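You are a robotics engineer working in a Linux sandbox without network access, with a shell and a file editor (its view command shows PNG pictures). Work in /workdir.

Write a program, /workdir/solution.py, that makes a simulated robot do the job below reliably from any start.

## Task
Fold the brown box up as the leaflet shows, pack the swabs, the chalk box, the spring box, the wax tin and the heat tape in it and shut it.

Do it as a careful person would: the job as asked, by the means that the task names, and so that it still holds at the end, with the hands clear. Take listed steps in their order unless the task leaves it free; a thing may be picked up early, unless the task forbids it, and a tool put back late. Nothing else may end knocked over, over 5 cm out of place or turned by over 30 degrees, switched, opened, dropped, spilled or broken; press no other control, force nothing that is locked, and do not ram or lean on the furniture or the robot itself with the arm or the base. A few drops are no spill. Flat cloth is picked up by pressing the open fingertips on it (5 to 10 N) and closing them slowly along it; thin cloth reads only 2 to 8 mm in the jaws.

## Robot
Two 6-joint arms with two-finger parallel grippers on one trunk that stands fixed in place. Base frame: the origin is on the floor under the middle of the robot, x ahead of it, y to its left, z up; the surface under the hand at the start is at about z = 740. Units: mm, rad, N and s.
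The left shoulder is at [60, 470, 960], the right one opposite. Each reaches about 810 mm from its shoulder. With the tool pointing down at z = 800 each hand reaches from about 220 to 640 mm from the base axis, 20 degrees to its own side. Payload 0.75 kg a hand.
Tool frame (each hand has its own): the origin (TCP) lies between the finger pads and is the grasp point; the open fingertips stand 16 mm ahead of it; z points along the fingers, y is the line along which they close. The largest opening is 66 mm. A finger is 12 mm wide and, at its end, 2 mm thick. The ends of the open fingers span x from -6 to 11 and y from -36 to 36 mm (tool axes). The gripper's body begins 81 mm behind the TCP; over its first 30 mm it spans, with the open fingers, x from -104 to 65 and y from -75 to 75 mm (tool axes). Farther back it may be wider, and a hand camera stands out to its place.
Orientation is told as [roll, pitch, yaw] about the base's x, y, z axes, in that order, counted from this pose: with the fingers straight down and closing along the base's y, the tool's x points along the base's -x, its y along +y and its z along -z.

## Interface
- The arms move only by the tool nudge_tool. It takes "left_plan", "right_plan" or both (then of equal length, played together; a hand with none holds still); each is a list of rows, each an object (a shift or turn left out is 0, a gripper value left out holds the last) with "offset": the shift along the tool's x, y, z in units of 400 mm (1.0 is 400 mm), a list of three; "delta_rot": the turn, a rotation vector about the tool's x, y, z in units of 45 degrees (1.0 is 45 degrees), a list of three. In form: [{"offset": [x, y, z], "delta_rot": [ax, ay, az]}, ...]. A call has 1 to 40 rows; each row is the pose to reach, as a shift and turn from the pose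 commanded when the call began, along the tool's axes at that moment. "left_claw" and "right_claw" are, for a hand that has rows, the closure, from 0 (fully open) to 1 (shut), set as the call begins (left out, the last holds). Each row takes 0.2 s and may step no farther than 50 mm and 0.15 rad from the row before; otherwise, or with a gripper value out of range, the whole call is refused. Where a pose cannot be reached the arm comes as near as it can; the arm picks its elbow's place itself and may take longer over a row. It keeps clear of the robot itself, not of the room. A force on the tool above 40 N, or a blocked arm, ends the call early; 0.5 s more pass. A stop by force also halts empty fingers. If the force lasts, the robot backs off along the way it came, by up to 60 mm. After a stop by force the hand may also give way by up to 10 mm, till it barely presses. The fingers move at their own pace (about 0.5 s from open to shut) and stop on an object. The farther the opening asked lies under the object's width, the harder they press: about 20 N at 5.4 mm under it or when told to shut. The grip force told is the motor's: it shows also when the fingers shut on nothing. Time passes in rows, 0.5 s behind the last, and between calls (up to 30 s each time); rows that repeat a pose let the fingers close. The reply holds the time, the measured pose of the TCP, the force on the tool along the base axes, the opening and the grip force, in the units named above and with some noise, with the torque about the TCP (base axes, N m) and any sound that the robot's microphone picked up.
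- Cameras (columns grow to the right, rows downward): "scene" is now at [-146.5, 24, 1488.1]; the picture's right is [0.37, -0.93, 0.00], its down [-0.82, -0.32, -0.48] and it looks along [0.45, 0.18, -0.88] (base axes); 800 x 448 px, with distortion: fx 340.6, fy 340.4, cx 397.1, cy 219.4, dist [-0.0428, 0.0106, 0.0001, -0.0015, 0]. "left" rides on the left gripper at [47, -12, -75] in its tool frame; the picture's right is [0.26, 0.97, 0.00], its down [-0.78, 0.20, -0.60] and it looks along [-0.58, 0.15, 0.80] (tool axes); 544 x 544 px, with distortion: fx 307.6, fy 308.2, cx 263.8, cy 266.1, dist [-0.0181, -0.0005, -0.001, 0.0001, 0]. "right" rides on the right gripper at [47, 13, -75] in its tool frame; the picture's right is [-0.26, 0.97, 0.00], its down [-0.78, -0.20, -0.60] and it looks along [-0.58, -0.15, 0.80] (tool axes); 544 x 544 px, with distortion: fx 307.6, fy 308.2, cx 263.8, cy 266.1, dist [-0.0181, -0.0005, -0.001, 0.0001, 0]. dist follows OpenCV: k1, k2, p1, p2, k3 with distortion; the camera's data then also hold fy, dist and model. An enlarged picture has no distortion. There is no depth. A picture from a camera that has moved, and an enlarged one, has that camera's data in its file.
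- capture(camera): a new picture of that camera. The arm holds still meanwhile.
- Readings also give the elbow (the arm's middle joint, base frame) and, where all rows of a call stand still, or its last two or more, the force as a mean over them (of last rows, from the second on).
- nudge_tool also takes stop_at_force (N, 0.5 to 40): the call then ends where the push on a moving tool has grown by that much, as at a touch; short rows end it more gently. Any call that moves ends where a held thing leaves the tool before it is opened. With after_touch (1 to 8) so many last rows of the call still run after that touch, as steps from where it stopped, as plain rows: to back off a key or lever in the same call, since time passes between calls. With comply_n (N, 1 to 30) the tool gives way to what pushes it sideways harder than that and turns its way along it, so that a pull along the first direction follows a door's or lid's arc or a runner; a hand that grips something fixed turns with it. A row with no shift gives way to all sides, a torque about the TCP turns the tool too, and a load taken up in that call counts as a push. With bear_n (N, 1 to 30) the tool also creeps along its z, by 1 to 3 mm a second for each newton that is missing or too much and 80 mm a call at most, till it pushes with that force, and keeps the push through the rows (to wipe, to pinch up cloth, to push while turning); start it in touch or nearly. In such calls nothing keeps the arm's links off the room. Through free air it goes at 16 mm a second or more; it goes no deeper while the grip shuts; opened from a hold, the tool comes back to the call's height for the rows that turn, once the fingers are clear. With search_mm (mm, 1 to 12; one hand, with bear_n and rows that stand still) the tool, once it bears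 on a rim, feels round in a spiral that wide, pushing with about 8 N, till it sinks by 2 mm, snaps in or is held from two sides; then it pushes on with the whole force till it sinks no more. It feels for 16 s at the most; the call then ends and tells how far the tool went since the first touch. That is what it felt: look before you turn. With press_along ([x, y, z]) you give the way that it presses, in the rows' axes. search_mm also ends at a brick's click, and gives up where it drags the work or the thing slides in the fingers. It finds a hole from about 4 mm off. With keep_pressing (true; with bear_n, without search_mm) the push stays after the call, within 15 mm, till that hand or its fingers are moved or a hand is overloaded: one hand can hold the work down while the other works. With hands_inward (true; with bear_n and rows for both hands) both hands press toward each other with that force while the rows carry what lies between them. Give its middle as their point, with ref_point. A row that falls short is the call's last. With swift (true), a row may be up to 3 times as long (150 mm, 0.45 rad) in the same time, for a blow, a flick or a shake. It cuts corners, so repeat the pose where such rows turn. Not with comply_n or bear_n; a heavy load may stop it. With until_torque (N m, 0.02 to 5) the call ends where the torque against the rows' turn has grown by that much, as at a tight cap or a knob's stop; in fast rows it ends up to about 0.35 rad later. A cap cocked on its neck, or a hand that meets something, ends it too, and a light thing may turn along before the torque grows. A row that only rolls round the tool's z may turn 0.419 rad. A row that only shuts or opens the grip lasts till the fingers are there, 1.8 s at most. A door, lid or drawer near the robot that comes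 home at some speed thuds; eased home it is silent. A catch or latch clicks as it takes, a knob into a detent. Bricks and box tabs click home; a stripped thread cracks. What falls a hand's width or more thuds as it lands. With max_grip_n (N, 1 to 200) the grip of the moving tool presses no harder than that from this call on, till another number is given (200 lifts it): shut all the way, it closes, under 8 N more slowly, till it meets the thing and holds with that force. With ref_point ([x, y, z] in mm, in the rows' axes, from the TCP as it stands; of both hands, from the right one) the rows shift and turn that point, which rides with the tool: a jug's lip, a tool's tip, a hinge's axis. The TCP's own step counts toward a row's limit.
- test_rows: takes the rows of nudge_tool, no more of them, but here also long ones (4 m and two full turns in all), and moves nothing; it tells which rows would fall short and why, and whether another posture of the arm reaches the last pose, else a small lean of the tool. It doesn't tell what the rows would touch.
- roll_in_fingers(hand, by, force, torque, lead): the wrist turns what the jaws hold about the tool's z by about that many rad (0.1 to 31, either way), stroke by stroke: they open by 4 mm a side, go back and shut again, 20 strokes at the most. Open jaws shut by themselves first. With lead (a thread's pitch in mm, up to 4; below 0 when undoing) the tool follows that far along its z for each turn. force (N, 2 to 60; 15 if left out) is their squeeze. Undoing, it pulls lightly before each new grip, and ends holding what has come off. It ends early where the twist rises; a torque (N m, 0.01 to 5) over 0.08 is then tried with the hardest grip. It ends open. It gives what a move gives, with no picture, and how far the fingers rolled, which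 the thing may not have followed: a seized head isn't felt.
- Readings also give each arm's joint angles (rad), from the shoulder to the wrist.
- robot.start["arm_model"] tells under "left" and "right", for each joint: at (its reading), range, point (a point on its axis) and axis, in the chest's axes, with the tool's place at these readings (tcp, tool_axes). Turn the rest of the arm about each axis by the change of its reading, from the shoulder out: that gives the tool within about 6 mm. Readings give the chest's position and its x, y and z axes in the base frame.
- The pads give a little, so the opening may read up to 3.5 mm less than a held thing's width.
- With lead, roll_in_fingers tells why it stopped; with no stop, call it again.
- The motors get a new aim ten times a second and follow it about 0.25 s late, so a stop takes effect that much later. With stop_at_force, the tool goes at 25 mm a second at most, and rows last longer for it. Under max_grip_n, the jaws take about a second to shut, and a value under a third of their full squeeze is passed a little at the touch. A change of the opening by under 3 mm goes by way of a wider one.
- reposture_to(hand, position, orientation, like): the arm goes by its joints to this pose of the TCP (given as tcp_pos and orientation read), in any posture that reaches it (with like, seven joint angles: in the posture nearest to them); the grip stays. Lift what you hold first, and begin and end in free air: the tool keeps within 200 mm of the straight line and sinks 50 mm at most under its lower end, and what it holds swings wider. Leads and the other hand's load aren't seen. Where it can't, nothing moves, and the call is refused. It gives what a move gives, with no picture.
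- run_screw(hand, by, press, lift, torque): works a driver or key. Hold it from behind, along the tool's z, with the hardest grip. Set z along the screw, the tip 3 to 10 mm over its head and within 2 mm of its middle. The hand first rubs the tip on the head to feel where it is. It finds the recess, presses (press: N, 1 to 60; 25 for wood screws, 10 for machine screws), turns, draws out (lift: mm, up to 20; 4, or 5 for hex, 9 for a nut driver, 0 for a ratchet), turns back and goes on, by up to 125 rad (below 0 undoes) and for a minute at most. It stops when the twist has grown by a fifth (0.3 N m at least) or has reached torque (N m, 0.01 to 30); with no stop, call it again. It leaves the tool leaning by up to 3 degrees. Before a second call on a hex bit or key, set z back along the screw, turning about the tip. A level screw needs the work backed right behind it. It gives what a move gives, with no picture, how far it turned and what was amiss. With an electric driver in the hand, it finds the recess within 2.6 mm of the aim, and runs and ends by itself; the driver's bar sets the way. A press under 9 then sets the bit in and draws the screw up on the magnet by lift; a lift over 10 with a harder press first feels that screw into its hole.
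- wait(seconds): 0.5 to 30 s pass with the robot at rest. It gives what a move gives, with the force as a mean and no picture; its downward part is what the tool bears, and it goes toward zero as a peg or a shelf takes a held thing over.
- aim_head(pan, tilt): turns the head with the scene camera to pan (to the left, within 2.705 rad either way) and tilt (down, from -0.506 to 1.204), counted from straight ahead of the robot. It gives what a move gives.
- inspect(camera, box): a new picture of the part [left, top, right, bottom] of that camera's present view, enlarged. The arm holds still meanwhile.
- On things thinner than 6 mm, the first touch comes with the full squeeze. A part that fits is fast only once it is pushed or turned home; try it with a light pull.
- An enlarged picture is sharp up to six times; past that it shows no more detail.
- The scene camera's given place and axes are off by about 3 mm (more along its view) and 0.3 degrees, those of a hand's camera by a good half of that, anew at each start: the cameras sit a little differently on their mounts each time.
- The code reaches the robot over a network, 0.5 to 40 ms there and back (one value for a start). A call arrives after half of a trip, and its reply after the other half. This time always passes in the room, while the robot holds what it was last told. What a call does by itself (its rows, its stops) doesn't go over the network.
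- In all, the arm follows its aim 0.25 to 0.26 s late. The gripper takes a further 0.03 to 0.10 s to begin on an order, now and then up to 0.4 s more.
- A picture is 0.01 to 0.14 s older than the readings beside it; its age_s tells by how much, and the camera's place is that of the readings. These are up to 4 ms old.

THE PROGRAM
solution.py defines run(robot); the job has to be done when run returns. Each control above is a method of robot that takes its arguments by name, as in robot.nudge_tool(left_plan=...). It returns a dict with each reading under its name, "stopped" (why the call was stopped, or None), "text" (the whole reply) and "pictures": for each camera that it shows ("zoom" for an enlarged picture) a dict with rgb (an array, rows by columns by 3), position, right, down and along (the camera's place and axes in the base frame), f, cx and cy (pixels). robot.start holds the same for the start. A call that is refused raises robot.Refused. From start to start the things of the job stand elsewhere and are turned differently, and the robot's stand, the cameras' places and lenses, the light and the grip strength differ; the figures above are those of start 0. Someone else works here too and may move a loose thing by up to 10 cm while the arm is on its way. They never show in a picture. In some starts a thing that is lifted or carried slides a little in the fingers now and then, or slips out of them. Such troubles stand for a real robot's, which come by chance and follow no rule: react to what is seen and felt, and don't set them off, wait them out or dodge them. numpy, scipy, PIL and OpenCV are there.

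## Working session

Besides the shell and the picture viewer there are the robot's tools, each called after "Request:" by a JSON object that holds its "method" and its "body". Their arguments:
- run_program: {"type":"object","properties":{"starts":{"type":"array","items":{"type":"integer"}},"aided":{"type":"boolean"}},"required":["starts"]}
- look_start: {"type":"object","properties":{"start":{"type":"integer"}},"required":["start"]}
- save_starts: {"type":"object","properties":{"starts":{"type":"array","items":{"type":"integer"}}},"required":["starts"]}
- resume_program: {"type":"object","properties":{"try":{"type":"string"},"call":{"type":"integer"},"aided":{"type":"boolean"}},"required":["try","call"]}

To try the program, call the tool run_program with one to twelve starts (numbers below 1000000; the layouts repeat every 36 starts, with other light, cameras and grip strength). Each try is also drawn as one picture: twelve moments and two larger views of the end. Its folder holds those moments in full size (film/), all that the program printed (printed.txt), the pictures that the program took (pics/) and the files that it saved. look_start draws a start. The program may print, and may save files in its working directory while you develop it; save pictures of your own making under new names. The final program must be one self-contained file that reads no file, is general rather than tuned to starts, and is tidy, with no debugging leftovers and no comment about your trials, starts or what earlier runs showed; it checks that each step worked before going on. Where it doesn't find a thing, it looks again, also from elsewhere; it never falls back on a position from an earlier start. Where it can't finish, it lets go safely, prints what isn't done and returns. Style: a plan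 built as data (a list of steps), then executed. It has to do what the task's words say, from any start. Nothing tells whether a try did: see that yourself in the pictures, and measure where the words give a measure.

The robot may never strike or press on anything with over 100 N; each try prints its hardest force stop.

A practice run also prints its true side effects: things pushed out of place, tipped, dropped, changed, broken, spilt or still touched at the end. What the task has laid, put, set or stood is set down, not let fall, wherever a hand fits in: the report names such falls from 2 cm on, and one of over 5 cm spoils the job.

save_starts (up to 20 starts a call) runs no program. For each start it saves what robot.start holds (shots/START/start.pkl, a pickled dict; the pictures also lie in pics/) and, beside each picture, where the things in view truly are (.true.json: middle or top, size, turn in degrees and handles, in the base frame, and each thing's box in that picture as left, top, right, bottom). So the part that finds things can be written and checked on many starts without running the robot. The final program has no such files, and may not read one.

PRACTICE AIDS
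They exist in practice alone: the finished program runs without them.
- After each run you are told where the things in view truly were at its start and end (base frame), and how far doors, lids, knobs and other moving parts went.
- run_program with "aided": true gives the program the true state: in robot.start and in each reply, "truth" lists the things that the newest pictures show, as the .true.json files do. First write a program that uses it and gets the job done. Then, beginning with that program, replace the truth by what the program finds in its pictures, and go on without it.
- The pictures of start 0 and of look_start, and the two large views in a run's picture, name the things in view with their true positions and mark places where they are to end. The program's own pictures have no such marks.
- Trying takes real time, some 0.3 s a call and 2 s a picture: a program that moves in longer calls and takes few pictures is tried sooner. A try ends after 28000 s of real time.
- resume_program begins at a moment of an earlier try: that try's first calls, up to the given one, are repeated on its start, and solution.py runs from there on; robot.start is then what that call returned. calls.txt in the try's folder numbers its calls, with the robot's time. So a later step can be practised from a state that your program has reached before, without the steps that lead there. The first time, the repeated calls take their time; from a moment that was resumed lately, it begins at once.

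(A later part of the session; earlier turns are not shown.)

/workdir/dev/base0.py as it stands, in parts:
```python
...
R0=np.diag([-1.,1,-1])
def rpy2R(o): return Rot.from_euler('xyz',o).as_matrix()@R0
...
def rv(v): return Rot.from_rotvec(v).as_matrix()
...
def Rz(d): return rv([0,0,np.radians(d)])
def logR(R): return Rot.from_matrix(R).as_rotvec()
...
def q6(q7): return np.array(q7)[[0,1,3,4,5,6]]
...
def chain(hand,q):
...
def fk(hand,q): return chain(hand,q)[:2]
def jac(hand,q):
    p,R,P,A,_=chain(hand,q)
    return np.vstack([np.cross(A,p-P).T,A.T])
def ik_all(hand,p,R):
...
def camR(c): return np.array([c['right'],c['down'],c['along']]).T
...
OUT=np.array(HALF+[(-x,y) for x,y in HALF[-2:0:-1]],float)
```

View /tmp/m.png

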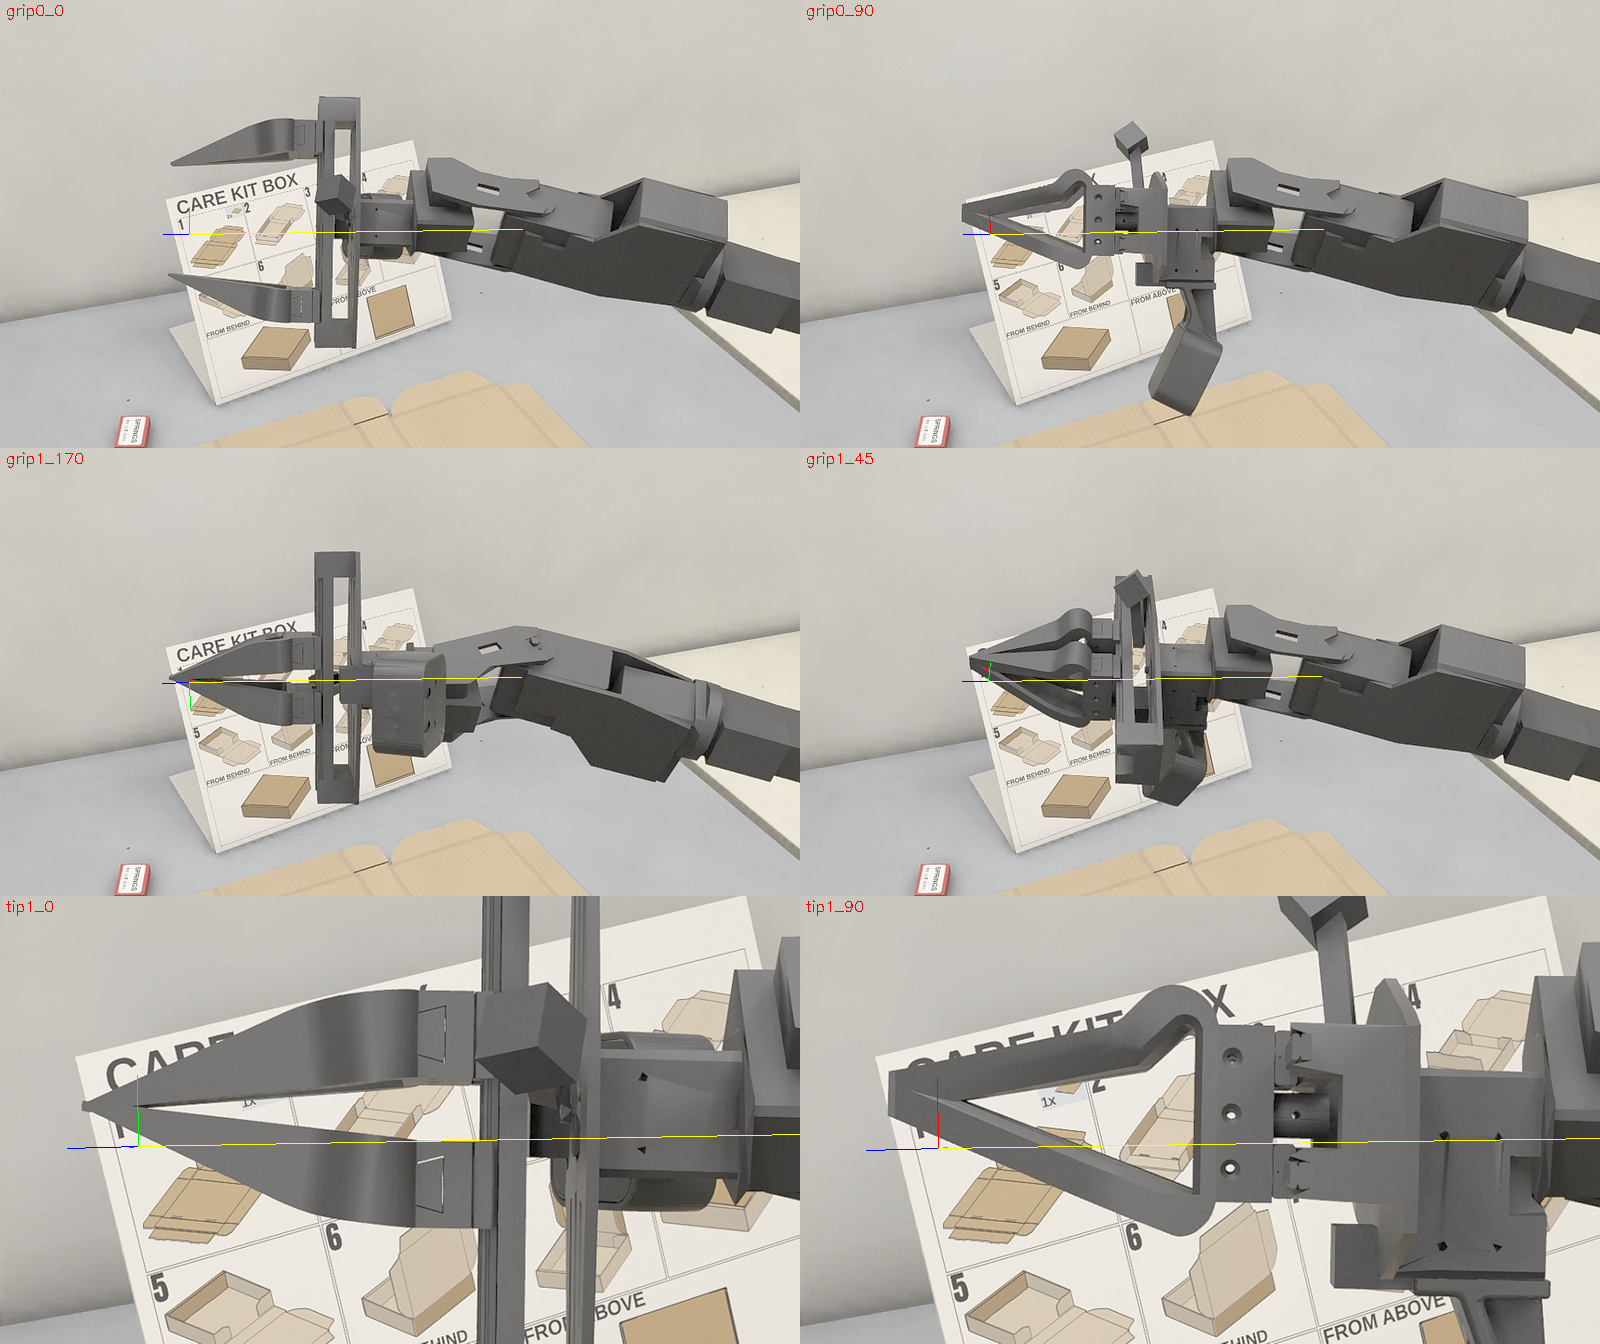

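```bash
cd /workdir && cat > dev/vis0.py <<'EOF'
from base0 import *
from scipy.optimize import least_squares
from scipy.ndimage import map_coordinates
PIV={'right side':((-130.7,0),(-106.5,0)),'left side':((130.7,0),(106.5,0)),'front wall':((0,120.7),(0,96.6)),'back wall':((0,-120.8),(0,-96.6)),'wall top':((0,148.1),(0,144.6)),'inner wall':((0,174.9),(0,151.4)),
 'right front ear':((-130.6,122.5),(-131.3,93.2)),'left front ear':((130.6,122.5),(131.3,93.2)),'right back ear':((-130.6,-120.1),(-131.3,-93.2)),'lid':((0,-236.5),(0,-144.8))}
def true_box(things):
    A=[];B=[]
    for t in things:
        n=t['name'][10:]
        if t['name']=='brown box': A.append((0,0));B.append(t['centre'][:2])
        elif n in PIV: A+=PIV[n];B+=[t['centre'][:2],t['pivot'][:2]]
    A=np.array(A);B=np.array(B);a=A-A.mean(0);b=B-B.mean(0)
    th=np.arctan2((a[:,0]*b[:,1]-a[:,1]*b[:,0]).sum(),(a*b).sum()); R=Rz(np.degrees(th))
    return np.r_[B.mean(0)-R[:2,:2]@A.mean(0),740],R
def rays(c,uv):
    K=np.array([[c['f'],0,c['cx']],[0,c.get('fy',c['f']),c['cy']],[0,0,1]])
    p=cv2.undistortPoints(np.asarray(uv,np.float64).reshape(-1,1,2),K,np.array(c.get('dist',np.zeros(5)),float)).reshape(-1,2)
    return np.c_[p,np.ones(len(p))]
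SS=4
def _sdf():
    m=np.zeros((500*SS,760*SS),np.uint8)
    f=lambda P:np.round(np.c_[(P[:,1]+460)*SS,(P[:,0]+250)*SS]*16).astype(np.int32)
    cv2.fillPoly(m,[f(OUT)],1,shift=4)
    for s in(1,-1): cv2.fillPoly(m,[f(np.array([(40.7*s,87),(77.3*s,87),(77.3*s,91.7),(40.7*s,91.7)]))],0,shift=4)
    return cv2.GaussianBlur((cv2.distanceTransform(1-m,cv2.DIST_L2,0)-cv2.distanceTransform(m,cv2.DIST_L2,0)+m-0.5)/SS,(0,0),1)
SDF=_sdf()
def sdf(P): return map_coordinates(SDF,[(P[:,0]+250)*SS,(P[:,1]+460)*SS],order=1,mode='nearest')
def card_edges(c):
    im=cv2.GaussianBlur(c['rgb'].astype(np.float32),(0,0),0.8)
    k=im[...,0]-im[...,2]; v=im.mean(-1)
    ch=k/(v+10)
    card=ch>0.25
    lo=np.median(k[(~card)&(v>80)]) if ((~card)&(v>80)).any() else 0
    kk=cv2.GaussianBlur(k*card,(0,0),10)/(cv2.GaussianBlur(card.astype(np.float32),(0,0),10)+1e-4)
    m=(k>(np.maximum(kk,30)+lo)/2).astype(np.uint8)
    dark=cv2.morphologyEx((v<65).astype(np.uint8),cv2.MORPH_OPEN,np.ones((7,7)))
    dark=cv2.dilate(dark,np.ones((17,17)))
    e=np.vstack([np.argwhere(m[1:]!=m[:-1])+[.5,0],np.argwhere(m[:,1:]!=m[:,:-1])+[0,.5]])
    e=e[dark[e[:,0].astype(int),e[:,1].astype(int)]==0]
    return e[:,::-1]
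EOF
cat > /tmp/a.py <<'EOF'
import sys; sys.path.insert(0,'/workdir/dev')
from vis0 import *
allr={}
for st in (2,13,23):
  L=pickle.load(open(f'/workdir/runs/006_start{st}/log.pkl','rb'))
  Bp,BR=true_box(L[0][1]['truth']); print(st,Bp)
  ims=[];out=[]
  for t,r in L:
    if t!='pose':continue
    c=r['pictures']['right']; e=card_edges(c)[::2]; d=rays(c,e)@camR(c).T
    p=np.array(r['right_tcp_pos']);R=rpy2R(r['right_orientation']); q=q6(r['right_joint angles'])
    def res(x):
        M=rv(x[3:]/200); o=p+x[:3]+M@(c['position']-p); dd=d@M.T
        P=o+dd*((743-o[2])/np.minimum(dd[:,2:],-0.05))
        return np.r_[sdf((P-Bp)@BR)*200/np.linalg.norm(P-o,axis=1),x*0.02]
    x=np.zeros(6)
    for fs in (10,3,0.7): s=least_squares(res,x,loss='cauchy',f_scale=fs,diff_step=None); x=s.x
    sd=np.sqrt(np.diag(np.linalg.inv(s.jac.T@s.jac)))
    qc=ik_all('right',*r['cmd'])[0]
    dq=np.linalg.solve(jac('right',q),np.r_[x[:3],x[3:]/200])
    if len(out)<12: print(q,'trk',np.degrees(q-qc).round(1),'err',x[:3].round(1),'dq',np.degrees(dq).round(1),'in %.2f sd %.1f'%(np.mean(abs(s.fun)<0.7),sd.max()))
    out.append(dict(q=q,qc=qc,x=x,e=e[abs(s.fun[:-6])<1.2],c={k:v for k,v in c.items() if k!='rgb'},p=p,R=R,inl=np.mean(abs(s.fun)<0.7),H=s.jac.T@s.jac,F=np.r_[r['right_force'],r['right_torque']],first=r['first']))
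    im=c['rgb'].copy(); 
    for (u,v),f in zip(e,s.fun): im[int(v),int(u)]=(0,255,0) if abs(f)<0.7 else (255,0,0)
    ims.append(im)
  allr[st]=(Bp,BR,out)
pickle.dump(allr,open('/tmp/cal.pkl','wb'))
cv2.imwrite('/tmp/m.png',np.vstack([np.hstack(ims[i:i+3]) for i in (0,3)])[...,::-1])
EOF
python3 /tmp/a.py
```

```text
2 [ 437.74 -259.89  740.  ]
[ 0.52  1.02  0.64 -0.36  2.03 -0.07] trk [ 0.2  0.9  0.1  0.2 -0.1  0.2] err [-5.1  2.1 -0.2] dq [-0.2 -4.2  7.1  3.  -4.8  0.6] in 0.25 sd 0.3
[ 0.99  0.43  1.79 -0.55  0.83  1.44] trk [ 0.3  2.1 -0.4  0.1  0.2  0.2] err [-44.3  -1.2   1.3] dq [ 6.3 -3.2  6.1 -4.9  1.6 14.6] in 0.04 sd 0.6
[0.66 0.24 2.   0.41 0.94 0.37] trk [ 0.1  1.5 -0.3 -0.3 -0.   0.2] err [ 1.7 -1.2  6.3] dq [-1.3 -1.4  1.1  2.6 -0.7 -1.8] in 0.43 sd 0.2
[ 0.58  0.87  0.73 -0.13  1.7   1.6 ] trk [ 0.2  0.8  0.3  0.2 -0.1  0. ] err [-60.4  49.9  -6.4] dq [ 15.8 -16.8  34.3 -20.9 -22.1  18.5] in 0.04 sd 1.6
[ 0.2   0.53  1.53 -0.05  1.33  0.07] trk [ 0.1  2.1 -0.4  0.1  0.2  0.1] err [ 0. -0.  0.] dq [ 0. -0.  0. -0.  0.  0.] in 0.05 sd 0.5
[ 0.81  0.72  1.04 -0.15  1.48  1.07] trk [-0.   0.3  1.   0.4 -0.4 -0.4] err [     0.       0.  119537.5] dq [    24.5  -5557.  -13096.3    193.9  18386.2  -2754.3] in 1.00 sd 172712.7
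[ 0.62 -0.04  2.42 -0.45  0.78  0.24] trk [ 0.2  0.8 -0.4  0.4  0.4 -0.2] err [-6.  -2.6 -2.4] dq [-1.1 -1.3  1.8  2.  -2.  -1.3] in 0.40 sd 0.2
[ 0.57  0.42  1.84 -0.33  0.64  2.13] trk [-0.2  0.5  0.8  0.1 -0.2 -0.1] err [-0.2 -0.1  0.2] dq [-0.5 -0.3  0.3  1.7 -0.7 -0.4] in 0.57 sd 0.2
[0.63 0.5  1.6  0.35 0.92 1.68] trk [-0.   0.5  0.6 -0.2  0.1 -0.1] err [0.5 2.8 1.2] dq [ 0.  -0.1  0.1  0.9 -0.6 -0.1] in 0.67 sd 0.2
[0.48 0.67 1.47 0.24 1.53 1.03] trk [ 0.1  0.4  0.7  0.1 -0.3  0.1] err [1.8 1.9 4.1] dq [-1.2 -1.   0.9  2.6 -1.1 -2. ] in 0.57 sd 0.2
[ 0.17  0.96  0.58  0.2   1.95 -0.72] trk [ 0.1 -0.   1.9 -0.2 -0.9  0.3] err [-91.3 -89.3   0.6] dq [ -14.  -104.9  197.9    7.1 -120.9  -45.7] in 0.06 sd 5.0
[ 0.86  0.5   1.67 -0.19  0.94  0.72] trk [-0.1  0.1  0.5  0.2 -0.3 -0.6] err [-46.3   0.6  -0.6] dq [ 12.2 -11.6  23.5 -25.4 -23.   28.1] in 0.04 sd 1.7
13 [ 414.07 -277.34  740.  ]
[ 0.52  1.02  0.65 -0.36  2.03 -0.07] trk [ 0.2  0.8  0.4  0.2 -0.   0.2] err [-329.9   -0.2    5.1] dq [  24.1 -182.5  346.5   21.9 -189.7  103.5] in 0.06 sd 1.8
[ 0.99  0.42  1.79 -0.54  0.84  1.42] trk [ 0.1  1.8 -0.4  0.6  0.7 -0.6] err [-1.1 11.1  6.2] dq [ 2.8  0.3 -0.4 -6.4  0.6  3.9] in 0.36 sd 0.2
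[-0.08  0.17  2.    0.38  1.49 -0.43] trk [-0.2  0.   0.7  0.2 -0.1  0.1] err [-0.8 -6.8  2.9] dq [ 2.5  1.  -3.  -5.8  3.2  4.5] in 0.75 sd 0.3
[-0.08  0.23  1.95  0.23  1.41  0.47] trk [-0.2  0.2  0.8  0.2 -0.  -0.4] err [1.6 0.4 0.6] dq [ 0.6  0.2 -0.6 -0.8  0.2  1.2] in 0.03 sd 1.3
[ 0.53  1.06  0.55 -0.41  2.01 -1.81] trk [0.  0.8 0.2 0.4 0.3 0.1] err [1.  4.5 9.3] dq [ 2.2  0.7 -1.7 -5.7  1.3  2.9] in 0.91 sd 0.3
[0.65 0.25 2.   0.41 0.94 0.37] trk [-0.1  1.7 -0.3 -0.1  0.4 -0.2] err [ 20.8   2.6 -10.6] dq [ 1.   5.1 -6.8 -7.6  3.3  7.1] in 0.14 sd 0.4
[ 0.58  0.87  0.74 -0.13  1.7   1.59] trk [ 0.1  0.6  0.5  0.3 -0.1 -0.4] err [-28.2  26.5  -1.1] dq [ 10.4  -7.   14.8 -17.2  -9.4  13.1] in 0.16 sd 0.8
[ 0.19  0.52  1.54 -0.05  1.32  0.07] trk [-0.1  1.7  0.2  0.2  0.1 -0. ] err [-441.    18.2  316.7] dq [   7.3 -125.   144.5   14.1  -55.4   -3.4] in 0.02 sd 51.7
[ 0.81  0.72  1.03 -0.15  1.49  1.07] trk [ 0.1  0.5  0.6  0.3  0.  -0.5] err [-60.4   1.1   0.4] dq [ 10.5 -19.7  36.8 -15.2 -26.2  16.9] in 0.08 sd 2.6
[ 0.61 -0.04  2.42 -0.45  0.77  0.24] trk [-0.2  1.1 -0.3  0.5  0.2 -0.3] err [4.1 2.4 0.1] dq [ 3.4 -0.1  1.5 -8.2 -1.7  6.1] in 0.44 sd 0.2
[ 0.57  0.41  1.84 -0.33  0.65  2.12] trk [-0.2  0.2  0.9  0.2 -0.  -0.4] err [      0.        0.  1640548.5] dq [    -13.6 -194677.4  -62395.1  108950.6  243650.9 -136425.8] in 1.00 sd 2414784.7
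[0.47 0.68 1.46 0.24 1.53 1.03] trk [-0.2  0.4  0.3 -0.1  0.   0.1] err [  0.5 -10.7   0.6] dq [-0.  -3.8  4.9 -2.8 -5.5 -2.3] in 0.11 sd 0.5
23 [ 437.45 -215.19  740.  ]
[ 0.52  1.02  0.66 -0.36  2.02 -0.07] trk [ 0.2  0.4  1.1  0.3 -0.3  0.1] err [-205.8   -1.1    2.1] dq [  14.5 -116.4  219.3   15.5 -123.1   63.1] in 0.06 sd 3.1
[ 0.99  0.42  1.8  -0.55  0.83  1.43] trk [ 0.   1.7  0.   0.3 -0.  -0.1] err [-14.   -0.1   0.1] dq [ 3.8 -0.2  1.9 -7.2  2.1  6.9] in 0.18 sd 1.0
[0.66 0.24 2.   0.41 0.94 0.37] trk [ 0.2  1.6 -0.3 -0.2 -0.1  0.2] err [-1.3 -6.2  2.2] dq [ 0.1  0.1 -1.  -2.7  2.8 -1.6] in 0.62 sd 0.2
[ 0.58  0.88  0.72 -0.13  1.71  1.6 ] trk [ 0.1  1.2 -0.5  0.3  0.4 -0.1] err [-8.6 -1.8 -0.9] dq [  4.7   1.2  -0.7 -12.    3.4   3.6] in 0.05 sd 0.8
[ 0.2   0.53  1.54 -0.05  1.32  0.07] trk [ 0.1  1.8 -0.   0.1  0.1  0.3] err [-1.2 -4.   7.5] dq [ 0.5 -0.1 -1.2 -2.1  2.7 -2.1] in 0.62 sd 0.3
[ 0.81  0.71  1.05 -0.15  1.47  1.07] trk [ 0.2 -0.1  1.6  0.2 -0.8 -0.3] err [-105.1   -1.5    6. ] dq [ 15.8 -27.   49.5 -20.4 -29.9  25.5] in 0.06 sd 1.5
[ 0.61 -0.04  2.42 -0.45  0.77  0.24] trk [ 0.1  1.2 -0.   0.3  0.1 -0.1] err [ 2.8 -3.   5.4] dq [ 0.9  0.1 -1.  -2.3  2.7 -1.7] in 0.45 sd 0.1
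[ 0.57  0.42  1.84 -0.32  0.64  2.12] trk [-0.3  0.6  0.7  0.6 -0.1 -0.5] err [-0.2 -0.4  3. ] dq [ 0.9  0.3 -1.2 -2.4  2.9 -1.5] in 0.49 sd 0.2
[0.64 0.51 1.6  0.35 0.92 1.69] trk [ 0.   0.8  0.5 -0.2 -0.2  0.1] err [-1.7 -4.2  1.7] dq [ 0.2  0.3 -1.4 -2.5  3.1 -1.6] in 0.92 sd 0.2
[0.96 0.76 0.97 0.05 1.67 1.16] trk [-0.1  0.6  0.6  0.3 -0.2 -0.1] err [ 2.3 -4.6  5.3] dq [ 0.4  0.8 -2.3 -2.3  3.2 -1.8] in 0.41 sd 0.2
[0.47 0.67 1.46 0.24 1.53 1.02] trk [ 0.   0.2  0.3 -0.1 -0.4 -0.2] err [ 0.3 -1.7  5.3] dq [ 0.9  0.5 -1.9 -2.4  2.8 -1. ] in 0.46 sd 0.4
[ 0.17  0.98  0.55  0.2   1.97 -0.72] trk [ 0.1  1.1 -0.2 -0.1  0.4  0.1] err [-2.4 -8.3  0.9] dq [-0.4 -0.9  1.5 -1.3  0.1 -3.5] in 0.35 sd 0.3
```

View /tmp/m.png

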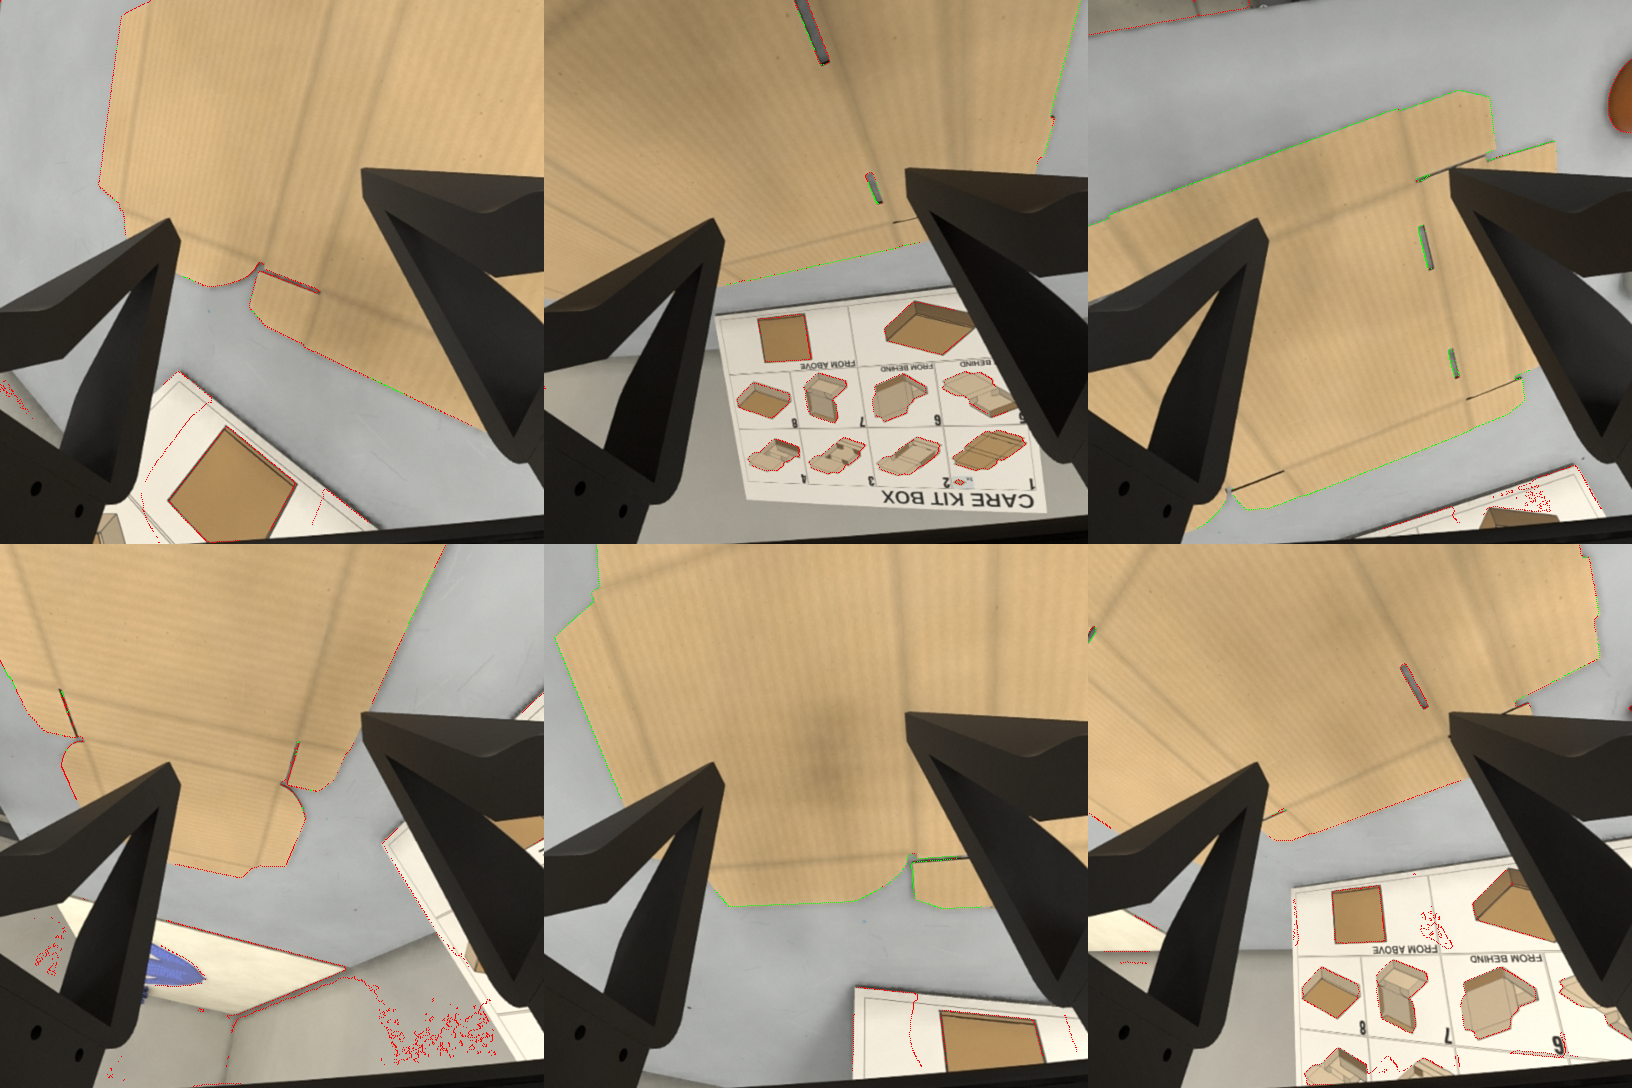

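```bash
cd /workdir && python3 - <<'EOF'
s=open('dev/vis0.py').read()
s=s.replace("""    dark=cv2.morph""","""    n,lab,st,_=cv2.connectedComponentsWithStats(cv2.morphologyEx(((ch>0.3)&(ch<0.8)&(v>65)).astype(np.uint8),cv2.MORPH_OPEN,np.ones((3,3))))
    near=cv2.dilate((lab==1+np.argmax(st[1:,4])).astype(np.uint8),np.ones((7,7)))
    dark=cv2.morph""").replace("dark=cv2.dilate(dark,np.ones((17,17)))","dark=cv2.dilate(dark,np.ones((17,17)))|(1-near)")
open('dev/vis0.py','w').write(s)
EOF
cat >> dev/base0.py <<'EOF'
MASS=[(1,(20.7,0,226.5),0.79),(2,(0,0,105.7),0.32),(3,(0,0,-48.7),0.41),(4,(0,0,46.7),0.115),(5,(-20,0,110),0.6)]
def gtorque(hand,q):
    p,R,P,A,RR=chain(hand,q); t=np.zeros(6)
    for k,c,m in MASS:
        x=P[k]+RR[k]@np.array(c,float)
        t[:k+1]+=(np.cross(x-P[:k+1],[0,0,-9.81e-3*m])*A[:k+1]).sum(1)
    return t
EOF
cat > /tmp/a.py <<'EOF'
import sys; sys.path.insert(0,'/workdir/dev')
from vis0 import *
allr={}
for st in (2,13,23):
  L=pickle.load(open(f'/workdir/runs/006_start{st}/log.pkl','rb'))
  Bp,BR=true_box(L[0][1]['truth'])
  D=[]
  for t,r in L:
    if t!='pose':continue
    c=r['pictures']['right']; e=card_edges(c)[::3]
    p=np.array(r['right_tcp_pos']);R=rpy2R(r['right_orientation']); q=q6(r['right_joint angles'])
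    D.append(dict(q=q,qc=ik_all('right',*r['cmd'])[0],d=rays(c,e)@camR(c).T@R,o=R.T@(c['position']-p),g=gtorque('right',q),F=np.r_[r['right_force'],r['right_torque']],q1=q6(r['first']['right_joint angles'])))
  def one(d,dq,m):
    p,R=fk('right',d['q']+dq); o=p+R@(d['o']+m[:3]); dd=d['d']@(R@rv(np.radians(m[3:]))).T
    P=o+dd*((743-o[2])/np.minimum(dd[:,2:],-0.05))
    return sdf((P-Bp)@BR)*200/np.linalg.norm(P-o,axis=1)
  def res(x):
    return np.concatenate([one(d,np.radians(x[:6]+x[12:18]*d['g']),x[6:12]) for d in D]+[x[:6]*0.3,x[6:9]*2,x[9:12]*20,x[12:18]*2])
  x=np.zeros(18)
  for fs in (10,3,0.7): s=least_squares(res,x,loss='cauchy',f_scale=fs); x=s.x
  print(st,'off',x[:6],'mount',x[6:12],'flex',x[12:],'med',np.median(abs(s.fun)),np.percentile(abs(s.fun),90))
  E=[]
  for d in D:
    J=jac('right',d['q']); dq0=np.radians(x[:6]+x[12:18]*d['g'])
    s=least_squares(lambda y:np.r_[one(d,dq0+np.radians(y),x[6:12]),y*2],np.zeros(6),loss='soft_l1',f_scale=.5)
    E.append(np.r_[s.x,(J@np.radians(s.x))[:3],np.median(abs(s.fun))])
  E=np.array(E); print(' per-pose std',E.std(0),E[:,-1].mean())
  T=np.degrees([d['q']-d['qc'] for d in D])[1:];G=np.array([d['g'] for d in D])[1:];S=np.sign(np.diff([d['qc'] for d in D],axis=0))
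  Fq=np.array([jac('right',d['q']).T@(d['F']*[1e-3,1e-3,1e-3,1,1,1]) for d in D])[1:]
  for j in range(6):
    A=np.c_[G[:,j],S[:,j]];k=np.linalg.lstsq(A,T[:,j],rcond=None)[0]
    A2=np.c_[G[:,j],Fq[:,j]];k2=np.linalg.lstsq(A2,T[:,j],rcond=None)[0]
    print('  j',j,'sag deg/Nm, fric',k,'res %.2f'%np.std(A@k-T[:,j]),'| with force',k2,'res %.2f'%np.std(A2@k2-T[:,j]),'| backlash %.2f'%np.mean(E[1:,j]*S[:,j]),'settle %.2f'%np.std([np.degrees(d['q']-d['q1'])[j] for d in D]))
  allr[st]=(Bp,BR,D,x)
pickle.dump(allr,open('/tmp/cal.pkl','wb'))
EOF
python3 /tmp/a.py
```

```text
2 off [-1.21 -1.03  1.37  2.78 -1.12 -1.98] mount [ 1.43 -0.05 -2.09  0.02 -0.07  0.01] flex [ 0.    0.05 -0.16 -0.02  0.26 -0.41] med 0.3471775544369269 0.9084270110848658
 per-pose std [0.08 0.1  0.11 0.1  0.1  0.14 0.47 0.46 0.57 0.03] 0.17335586093476582
  j 0 sag deg/Nm, fric [ 0.   -0.32] res 2.07 | with force [0.  0.2] res 2.08 | backlash 0.02 settle 0.06
  j 1 sag deg/Nm, fric [ 0.25 -0.19] res 2.49 | with force [ 0.32 -0.85] res 2.40 | backlash 0.01 settle 0.17
  j 2 sag deg/Nm, fric [-0.13  0.26] res 3.25 | with force [-0.15  0.2 ] res 3.21 | backlash 0.00 settle 0.28
  j 3 sag deg/Nm, fric [-9.97 -3.13] res 7.01 | with force [-2.55  2.62] res 7.47 | backlash 0.03 settle 0.20
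  j 4 sag deg/Nm, fric [-28.4   -2.48] res 5.83 | with force [-27.86  -1.48] res 5.52 | backlash 0.01 settle 0.21
  j 5 sag deg/Nm, fric [33.88 -0.67] res 15.74 | with force [   1.67 -105.72] res 15.25 | backlash 0.04 settle 0.13
13 off [ 2.14  0.4  -0.03 -5.75  0.49  2.8 ] mount [ 2.09  1.6  -1.55  0.12 -0.33  0.  ] flex [-0.   -0.01 -0.13  0.   -0.28  0.16] med 0.3762976066455535 1.0348605150320007
 per-pose std [0.16 0.18 0.15 0.17 0.18 0.22 0.46 0.93 0.9  0.05] 0.19974381805325972
  j 0 sag deg/Nm, fric [0. 0.] res 0.19 | with force [0.   0.04] res 0.19 | backlash 0.03 settle 0.03
  j 1 sag deg/Nm, fric [ 0.15 -0.46] res 0.51 | with force [ 0.14 -0.15] res 0.66 | backlash -0.03 settle 0.13
  j 2 sag deg/Nm, fric [ 0.09 -0.3 ] res 0.41 | with force [0.09 0.13] res 0.34 | backlash -0.06 settle 0.22
  j 3 sag deg/Nm, fric [1.27 0.  ] res 0.29 | with force [1.2  0.23] res 0.28 | backlash 0.04 settle 0.15
  j 4 sag deg/Nm, fric [-0.1 -0.2] res 0.26 | with force [ 0.27 -0.05] res 0.29 | backlash -0.04 settle 0.14
  j 5 sag deg/Nm, fric [-0.54 -0.26] res 0.32 | with force [-0.83 -2.04] res 0.40 | backlash 0.01 settle 0.17
23 off [ 0.48  0.66 -0.66 -2.34  1.69 -1.74] mount [ 0.1  -0.24 -4.17  0.13  0.02  0.01] flex [ 0.   -0.05  0.04 -0.16  0.14 -0.75] med 0.3834100463439426 1.1789737628153374
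 per-pose std [0.12 0.17 0.1  0.1  0.13 0.09 0.64 1.12 1.12 0.05] 0.18789830813163222
  j 0 sag deg/Nm, fric [ 0.   -0.05] res 0.17 | with force [0.   0.02] res 0.18 | backlash -0.02 settle 0.07
  j 1 sag deg/Nm, fric [ 0.14 -0.49] res 0.49 | with force [ 0.14 -0.09] res 0.68 | backlash -0.04 settle 0.15
  j 2 sag deg/Nm, fric [ 0.09 -0.34] res 0.50 | with force [0.08 0.12] res 0.46 | backlash 0.01 settle 0.34
  j 3 sag deg/Nm, fric [1.18 0.01] res 0.22 | with force [1.07 0.14] res 0.22 | backlash 0.01 settle 0.23
  j 4 sag deg/Nm, fric [ 1.05 -0.06] res 0.28 | with force [ 1.13 -0.01] res 0.28 | backlash 0.03 settle 0.22
  j 5 sag deg/Nm, fric [-0.95 -0.23] res 0.35 | with force [-1.24 -0.98] res 0.41 | backlash -0.00 settle 0.15
```

```bash
cd /workdir && cat > dev/e1.py <<'EOF'
def rows_between(p0,Ra,p1,Rb,step=25,ast=0.1):
    d=Ra.T@(p1-p0); w=logR(Ra.T@Rb)
    n=int(max(1,np.ceil(np.linalg.norm(d)/step),np.ceil(np.linalg.norm(w)/ast)))
    return [{'offset':list(d*k/n/400),'delta_rot':list(w*k/n/(np.pi/4))} for k in range(1,n+1)]
def run(robot):
    L=[]
    p=np.array([440,-260,800.]);R=R0
    r=robot.reposture_to(hand='right',position=list(p),orientation=[0,0,0])
    def rec(r,tag=''):
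        L.append(np.r_[r['time_s'],p,r['right_tcp_pos'],r['right_force'],np.degrees(q6(r['right_joint angles'])-ik_all('right',p,R)[0])])
        if r['stopped'] or tag: print(len(L),r['time_s'],tag,r['stopped'],p,r['right_tcp_pos'],r['right_force'],r['text'].split('tilt')[-1][20:])
    def mv(d,step=25,tag='',**k):
        nonlocal p
        r=robot.nudge_tool(right_plan=rows_between(p,R,p+d,R,step),**k); p=p+d; rec(r,tag)
    rec(r)
    for i in range(8): rec(robot.wait(seconds=0.5))
    mv(np.zeros(3),right_claw=1)
    for ax in (2,0,1):
        for s in (-1,1):
            for i in range(12): mv(np.eye(3)[ax]*s*1.5)
            for i in range(3): rec(robot.wait(seconds=0.5))
    for ax in (2,0,1):
        for s in (1,-1):
            mv(np.eye(3)[ax]*s*50,10)
            for i in range(5): mv(np.zeros(3))
    mv(np.array([0,0,-25.]))
    for i in range(22): mv(np.array([0,0,-1.5]))
    for i in range(8): rec(robot.wait(seconds=0.5))
    for i in range(22): mv(np.array([0,0,1.5]))
    mv(np.array([0,0,-40.]),2,'touch',stop_at_force=5)
    for i in range(3): mv(np.zeros(3))
    for i in range(12): mv(np.array([0,0,2.]))
    np.save('L.npy',np.array(L))
EOF
cat dev/base0.py dev/e1.py > solution.py
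cat > dev/plot.py <<'EOF'
import numpy as np,cv2
COL=[(0,0,255),(0,160,0),(255,0,0),(0,160,200),(200,0,200),(0,0,0),(160,160,0)]
def plot(t,Y,title='',w=1400,h=230):
    im=np.full((h,w,3),255,np.uint8);Y=np.array(Y,float).reshape(len(t),-1);t=np.array(t,float)
    lo,hi=np.nanmin(Y),np.nanmax(Y)+1e-6
    fx=lambda v:(45+(v-t.min())/(np.ptp(t))*(w-55));fy=lambda v:(h-18-(v-lo)/(hi-lo)*(h-30))
    def ticks(a,b,n):
        s=10**np.floor(np.log10((b-a)/n));s*=[k for k in(1,2,5,10) if (b-a)/(s*k)<=n][0];return np.arange(np.ceil(a/s)*s,b,s)
    for v in ticks(lo,hi,10): cv2.line(im,(45,int(fy(v))),(w,int(fy(v))),(220,220,220));cv2.putText(im,'%g'%round(v,3),(2,int(fy(v))+4),0,.38,(0,0,0))
    for v in ticks(t.min(),t.max(),25): cv2.line(im,(int(fx(v)),0),(int(fx(v)),h-16),(220,220,220));cv2.putText(im,'%g'%round(v,3),(int(fx(v))-8,h-3),0,.38,(0,0,0))
    for j in range(Y.shape[1]):
        P=np.c_[fx(t),fy(Y[:,j])];P=P[np.isfinite(P[:,1])].astype(np.int32);cv2.polylines(im,[P],False,COL[j%7],1,cv2.LINE_AA)
        for p in P: cv2.circle(im,tuple(p),1,COL[j%7],-1)
    cv2.putText(im,title,(50,12),0,.45,(0,0,0));return im
EOF
```

```text
(no output)
```

Request:
{"method": "run_program", "body": {"starts": [2], "aided": true}}

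```text
start 2: the program ran to its end; ended at 167 s after 205 calls; force stops 1, the hardest at 40 N; side effects: none; picture: runs/007_start2/film.png
truly, at the start (base frame, mm): brown box middle [438.0, -260.0, 741.0], turned -175.0 degrees; swabs middle [284.0, 151.0, 750.0], turned 89.0 degrees; brown box inside top [438.0, -262.0, 743.0], turned -175.0 degrees; chalk box middle [489.0, 22.0, 749.0], turned 142.0 degrees; spring box middle [616.0, -49.0, 750.0], turned 164.0 degrees; wax tin middle [305.0, 2.0, 750.0], turned -72.0 degrees; heat tape middle [393.0, 1.0, 749.0], turned 23.0 degrees; brown box inner wall middle [422.0, -86.0, 741.0], turned to 0.0 degrees (shut 90.0, open 0.0); brown box right side middle [308.0, -271.0, 741.0], turned to 0.0 degrees (shut 90.0, open 0.0); brown box right front ear middle [297.0, -149.0, 741.0], turned to -0.0 degrees (shut 90.0, open 0.0); brown box front wall middle [427.0, -140.0, 741.0], turned to -0.0 degrees (shut 90.0, open 0.0); brown box wall top middle [425.0, -112.0, 741.0], turned to -0.0 degrees (shut 90.0, open 0.0); brown box right back ear middle [318.0, -391.0, 741.0], turned to 0.0 degrees (shut 90.0, open 0.0); brown box back wall middle [448.0, -380.0, 741.0], turned to -0.0 degrees (shut 90.0, open 0.0); brown box left side middle [568.0, -248.0, 741.0], turned to 0.0 degrees (shut 90.0, open 0.0); brown box left front ear middle [557.0, -126.0, 741.0], turned to -0.0 degrees (shut 90.0, open 0.0)
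truly, at the end (base frame, mm): brown box middle [442.0, -259.0, 742.0], turned -175.0 degrees; swabs middle [284.0, 151.0, 750.0], turned 89.0 degrees; brown box inside top [442.0, -261.0, 743.0], turned -175.0 degrees; chalk box middle [489.0, 22.0, 749.0], turned 142.0 degrees; spring box middle [616.0, -49.0, 750.0], turned 164.0 degrees; wax tin middle [305.0, 2.0, 750.0], turned -72.0 degrees; heat tape middle [393.0, 1.0, 749.0], turned 23.0 degrees; brown box back wall middle [453.0, -380.0, 741.0], turned to -0.0 degrees (shut 90.0, open 0.0); brown box front wall middle [431.0, -139.0, 742.0], turned to 0.1 degrees (shut 90.0, open 0.0); brown box right side middle [312.0, -271.0, 742.0], turned to 0.1 degrees (shut 90.0, open 0.0); brown box left side middle [572.0, -248.0, 742.0], turned to 0.1 degrees (shut 90.0, open 0.0); brown box wall top middle [429.0, -112.0, 742.0], turned to 0.0 degrees (shut 90.0, open 0.0); brown box right back ear middle [323.0, -390.0, 742.0], turned to 0.1 degrees (shut 90.0, open 0.0); brown box right front ear middle [301.0, -149.0, 742.0], turned to 0.0 degrees (shut 90.0, open 0.0); brown box inner wall middle [427.0, -85.0, 742.0], turned to -0.0 degrees (shut 90.0, open 0.0); brown box left back ear middle [583.0, -368.0, 742.0], turned to 0.1 degrees (shut 90.0, open 0.0)
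truly, parts that move: brown box inner wall turns from 90 (shut) to 0 (open) degrees: 0 at the start, 0 to 0 on the way, -0 at the end; brown box right side turns from 90 (shut) to 0 (open) degrees: 0 at the start, 0 to 0.1 on the way, 0.1 at the end; brown box right front ear turns from 90 (shut) to 0 (open) degrees: -0 at the start, -0 to -0 on the way, 0 at the end; brown box front wall turns from 90 (shut) to 0 (open) degrees: -0 at the start, -0 to 0.1 on the way, 0.1 at the end; brown box wall top turns from 90 (shut) to 0 (open) degrees: -0 at the start, -0 to -0 on the way, 0 at the end; brown box right back ear turns from 90 (shut) to 0 (open) degrees: 0 at the start, 0 to 0.1 on the way, 0.1 at the end; brown box back wall turns from 90 (shut) to 0 (open) degrees: -0 at the start, -0 to 0.1 on the way, -0 at the end; brown box left side turns from 90 (shut) to 0 (open) degrees: 0 at the start, 0 to 0.1 on the way, 0.1 at the end
159 129.5  stopped in row 1 (right hand): the force on the tool passed its limit at 40 N (the readings are from after the stop); the commanded pose is now the measured one [ 440. -260.  742.] [442.2, -257.0, 758.3] [1.1, 2.1, -0.9] ps so far: 1, the hardest at 40 N
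stopped in row 1 (right hand): the force on the tool passed its limit at 40 N (the readings are from after the stop); the commanded pose is now the measured one
190 156.0 touch stopped in row 9 (right hand): the force on the tool changed by as much as was asked; the commanded pose now lies on the row's line, as far along as the tool got [ 440. -260.  735.] [440.6, -258.4, 778.9] [4.8, 2.0, -3.4] ps so far: 1, the hardest at 40 N
stopped in row 9 (right hand): the force on the tool changed by as much as was asked; the commanded pose now lies on the row's line, as far along as the tool got
```

```bash
cd /workdir/dev && python3 -c "
from plot import *
L=np.load('../runs/007_start2/L.npy');t=L[:,0]
cv2.imwrite('/tmp/m.png',np.vstack([plot(t,L[:,1:4]-L[0,1:4],'cmd xyz=rgb'),plot(t,L[:,4:7]-L[:,1:4],'meas-cmd',h=300),plot(t,L[:,7:10],'force'),plot(t,L[:,10:16],'joint err')]))"
```

```text
(no output)
```

View /tmp/m.png

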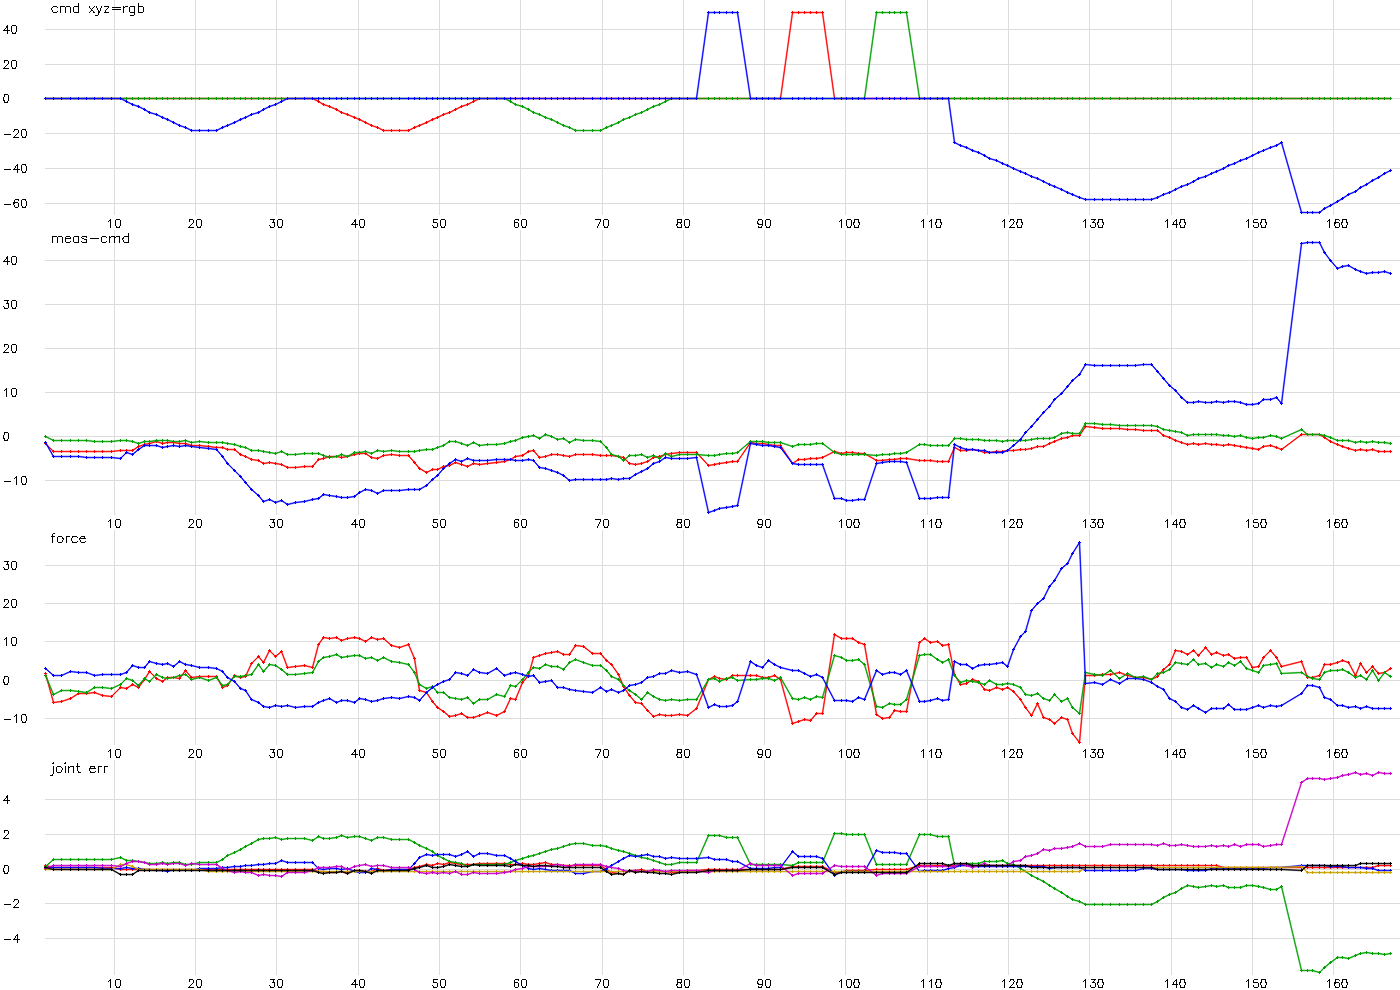

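```bash
cd /workdir/dev && cat > /tmp/a.py <<'EOF'
import sys; sys.path.insert(0,'/workdir/dev')
from vis0 import *
from plot import *
A=pickle.load(open('/tmp/cal.pkl','rb'))
ims=[np.full((330,480,3),255,np.uint8) for j in range(6)]
X=[]
for n,(st,(Bp,BR,D,x)) in enumerate(A.items()):
  for a,b in zip(D[:-1],D[1:]):
    p0,Ra=fk('right',a['qc']);p1,Rb=fk('right',b['qc'])
    v=np.linalg.solve(jac('right',b['qc']),np.r_[p1-p0,logR(Rb@Ra.T)])
    T=np.degrees(b['q']-b['qc'])
    if abs(T).max()<4: X.append((n,T,b['g'],v,b['q']))
N=np.array([x[0] for x in X]);T,G,V,Q=[np.array([x[k] for x in X]) for k in (1,2,3,4)]
for j in range(6):
  g=G[:,j] if j else V[:,j]; im=ims[j]
  for y in np.arange(-1,2.6,.5): cv2.line(im,(0,int(230-y*90)),(480,int(230-y*90)),(200,200,200) if y else (0,0,0))
  for n,t,gg,v in zip(N,T[:,j],g,V[:,j]):
    cv2.putText(im,'+' if v>0 else 'o',(int(10+(gg-g.min())/np.ptp(g)*450),int(234-t*90)),0,.3+min(abs(v),1)*.3,COL[n])
  cv2.putText(im,'j%d g %.2f..%.2f'%(j,g.min(),g.max()),(5,15),0,.5,(0,0,0));im[:,-1]=0
  for n in range(3):
    m=(N==n)&(abs(V[:,j])>0.1);S=np.sign(V[m,j])
    M=np.c_[G[m,j],-S,-S*abs(G[m,j])];k=np.linalg.lstsq(M,T[m,j],rcond=None)[0];print(j,n,np.round(k*1000),np.std(M@k-T[m,j]).round(2))
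cv2.imwrite('/tmp/m.png',np.vstack([np.hstack(ims[:3]),np.hstack(ims[3:])]))
EOF
python3 /tmp/a.py
```

```text
0 0 [ 0. 50.  0.] 0.12
0 1 [ 0. 47.  0.] 0.19
0 2 [ 0. 75.  0.] 0.16
1 0 [159. 320.  54.] 0.23
1 1 [178. 115. 106.] 0.24
1 2 [173. 233.  77.] 0.32
2 0 [  67. -582.  347.] 0.34
2 1 [100. 370.   6.] 0.37
2 2 [100. 652. -86.] 0.49
3 0 [ 788.  158. -185.] 0.14
3 1 [ 499.  306. -217.] 0.22
3 2 [-248.  198.  522.] 0.19
4 0 [ 679.  233. -588.] 0.23
4 1 [  39.  290. -371.] 0.24
4 2 [ 1172.   224. -1226.] 0.28
5 0 [1468.  195. -984.] 0.18
5 1 [ -225.   343. -2788.] 0.32
5 2 [ -897.   320. -1535.] 0.31
```

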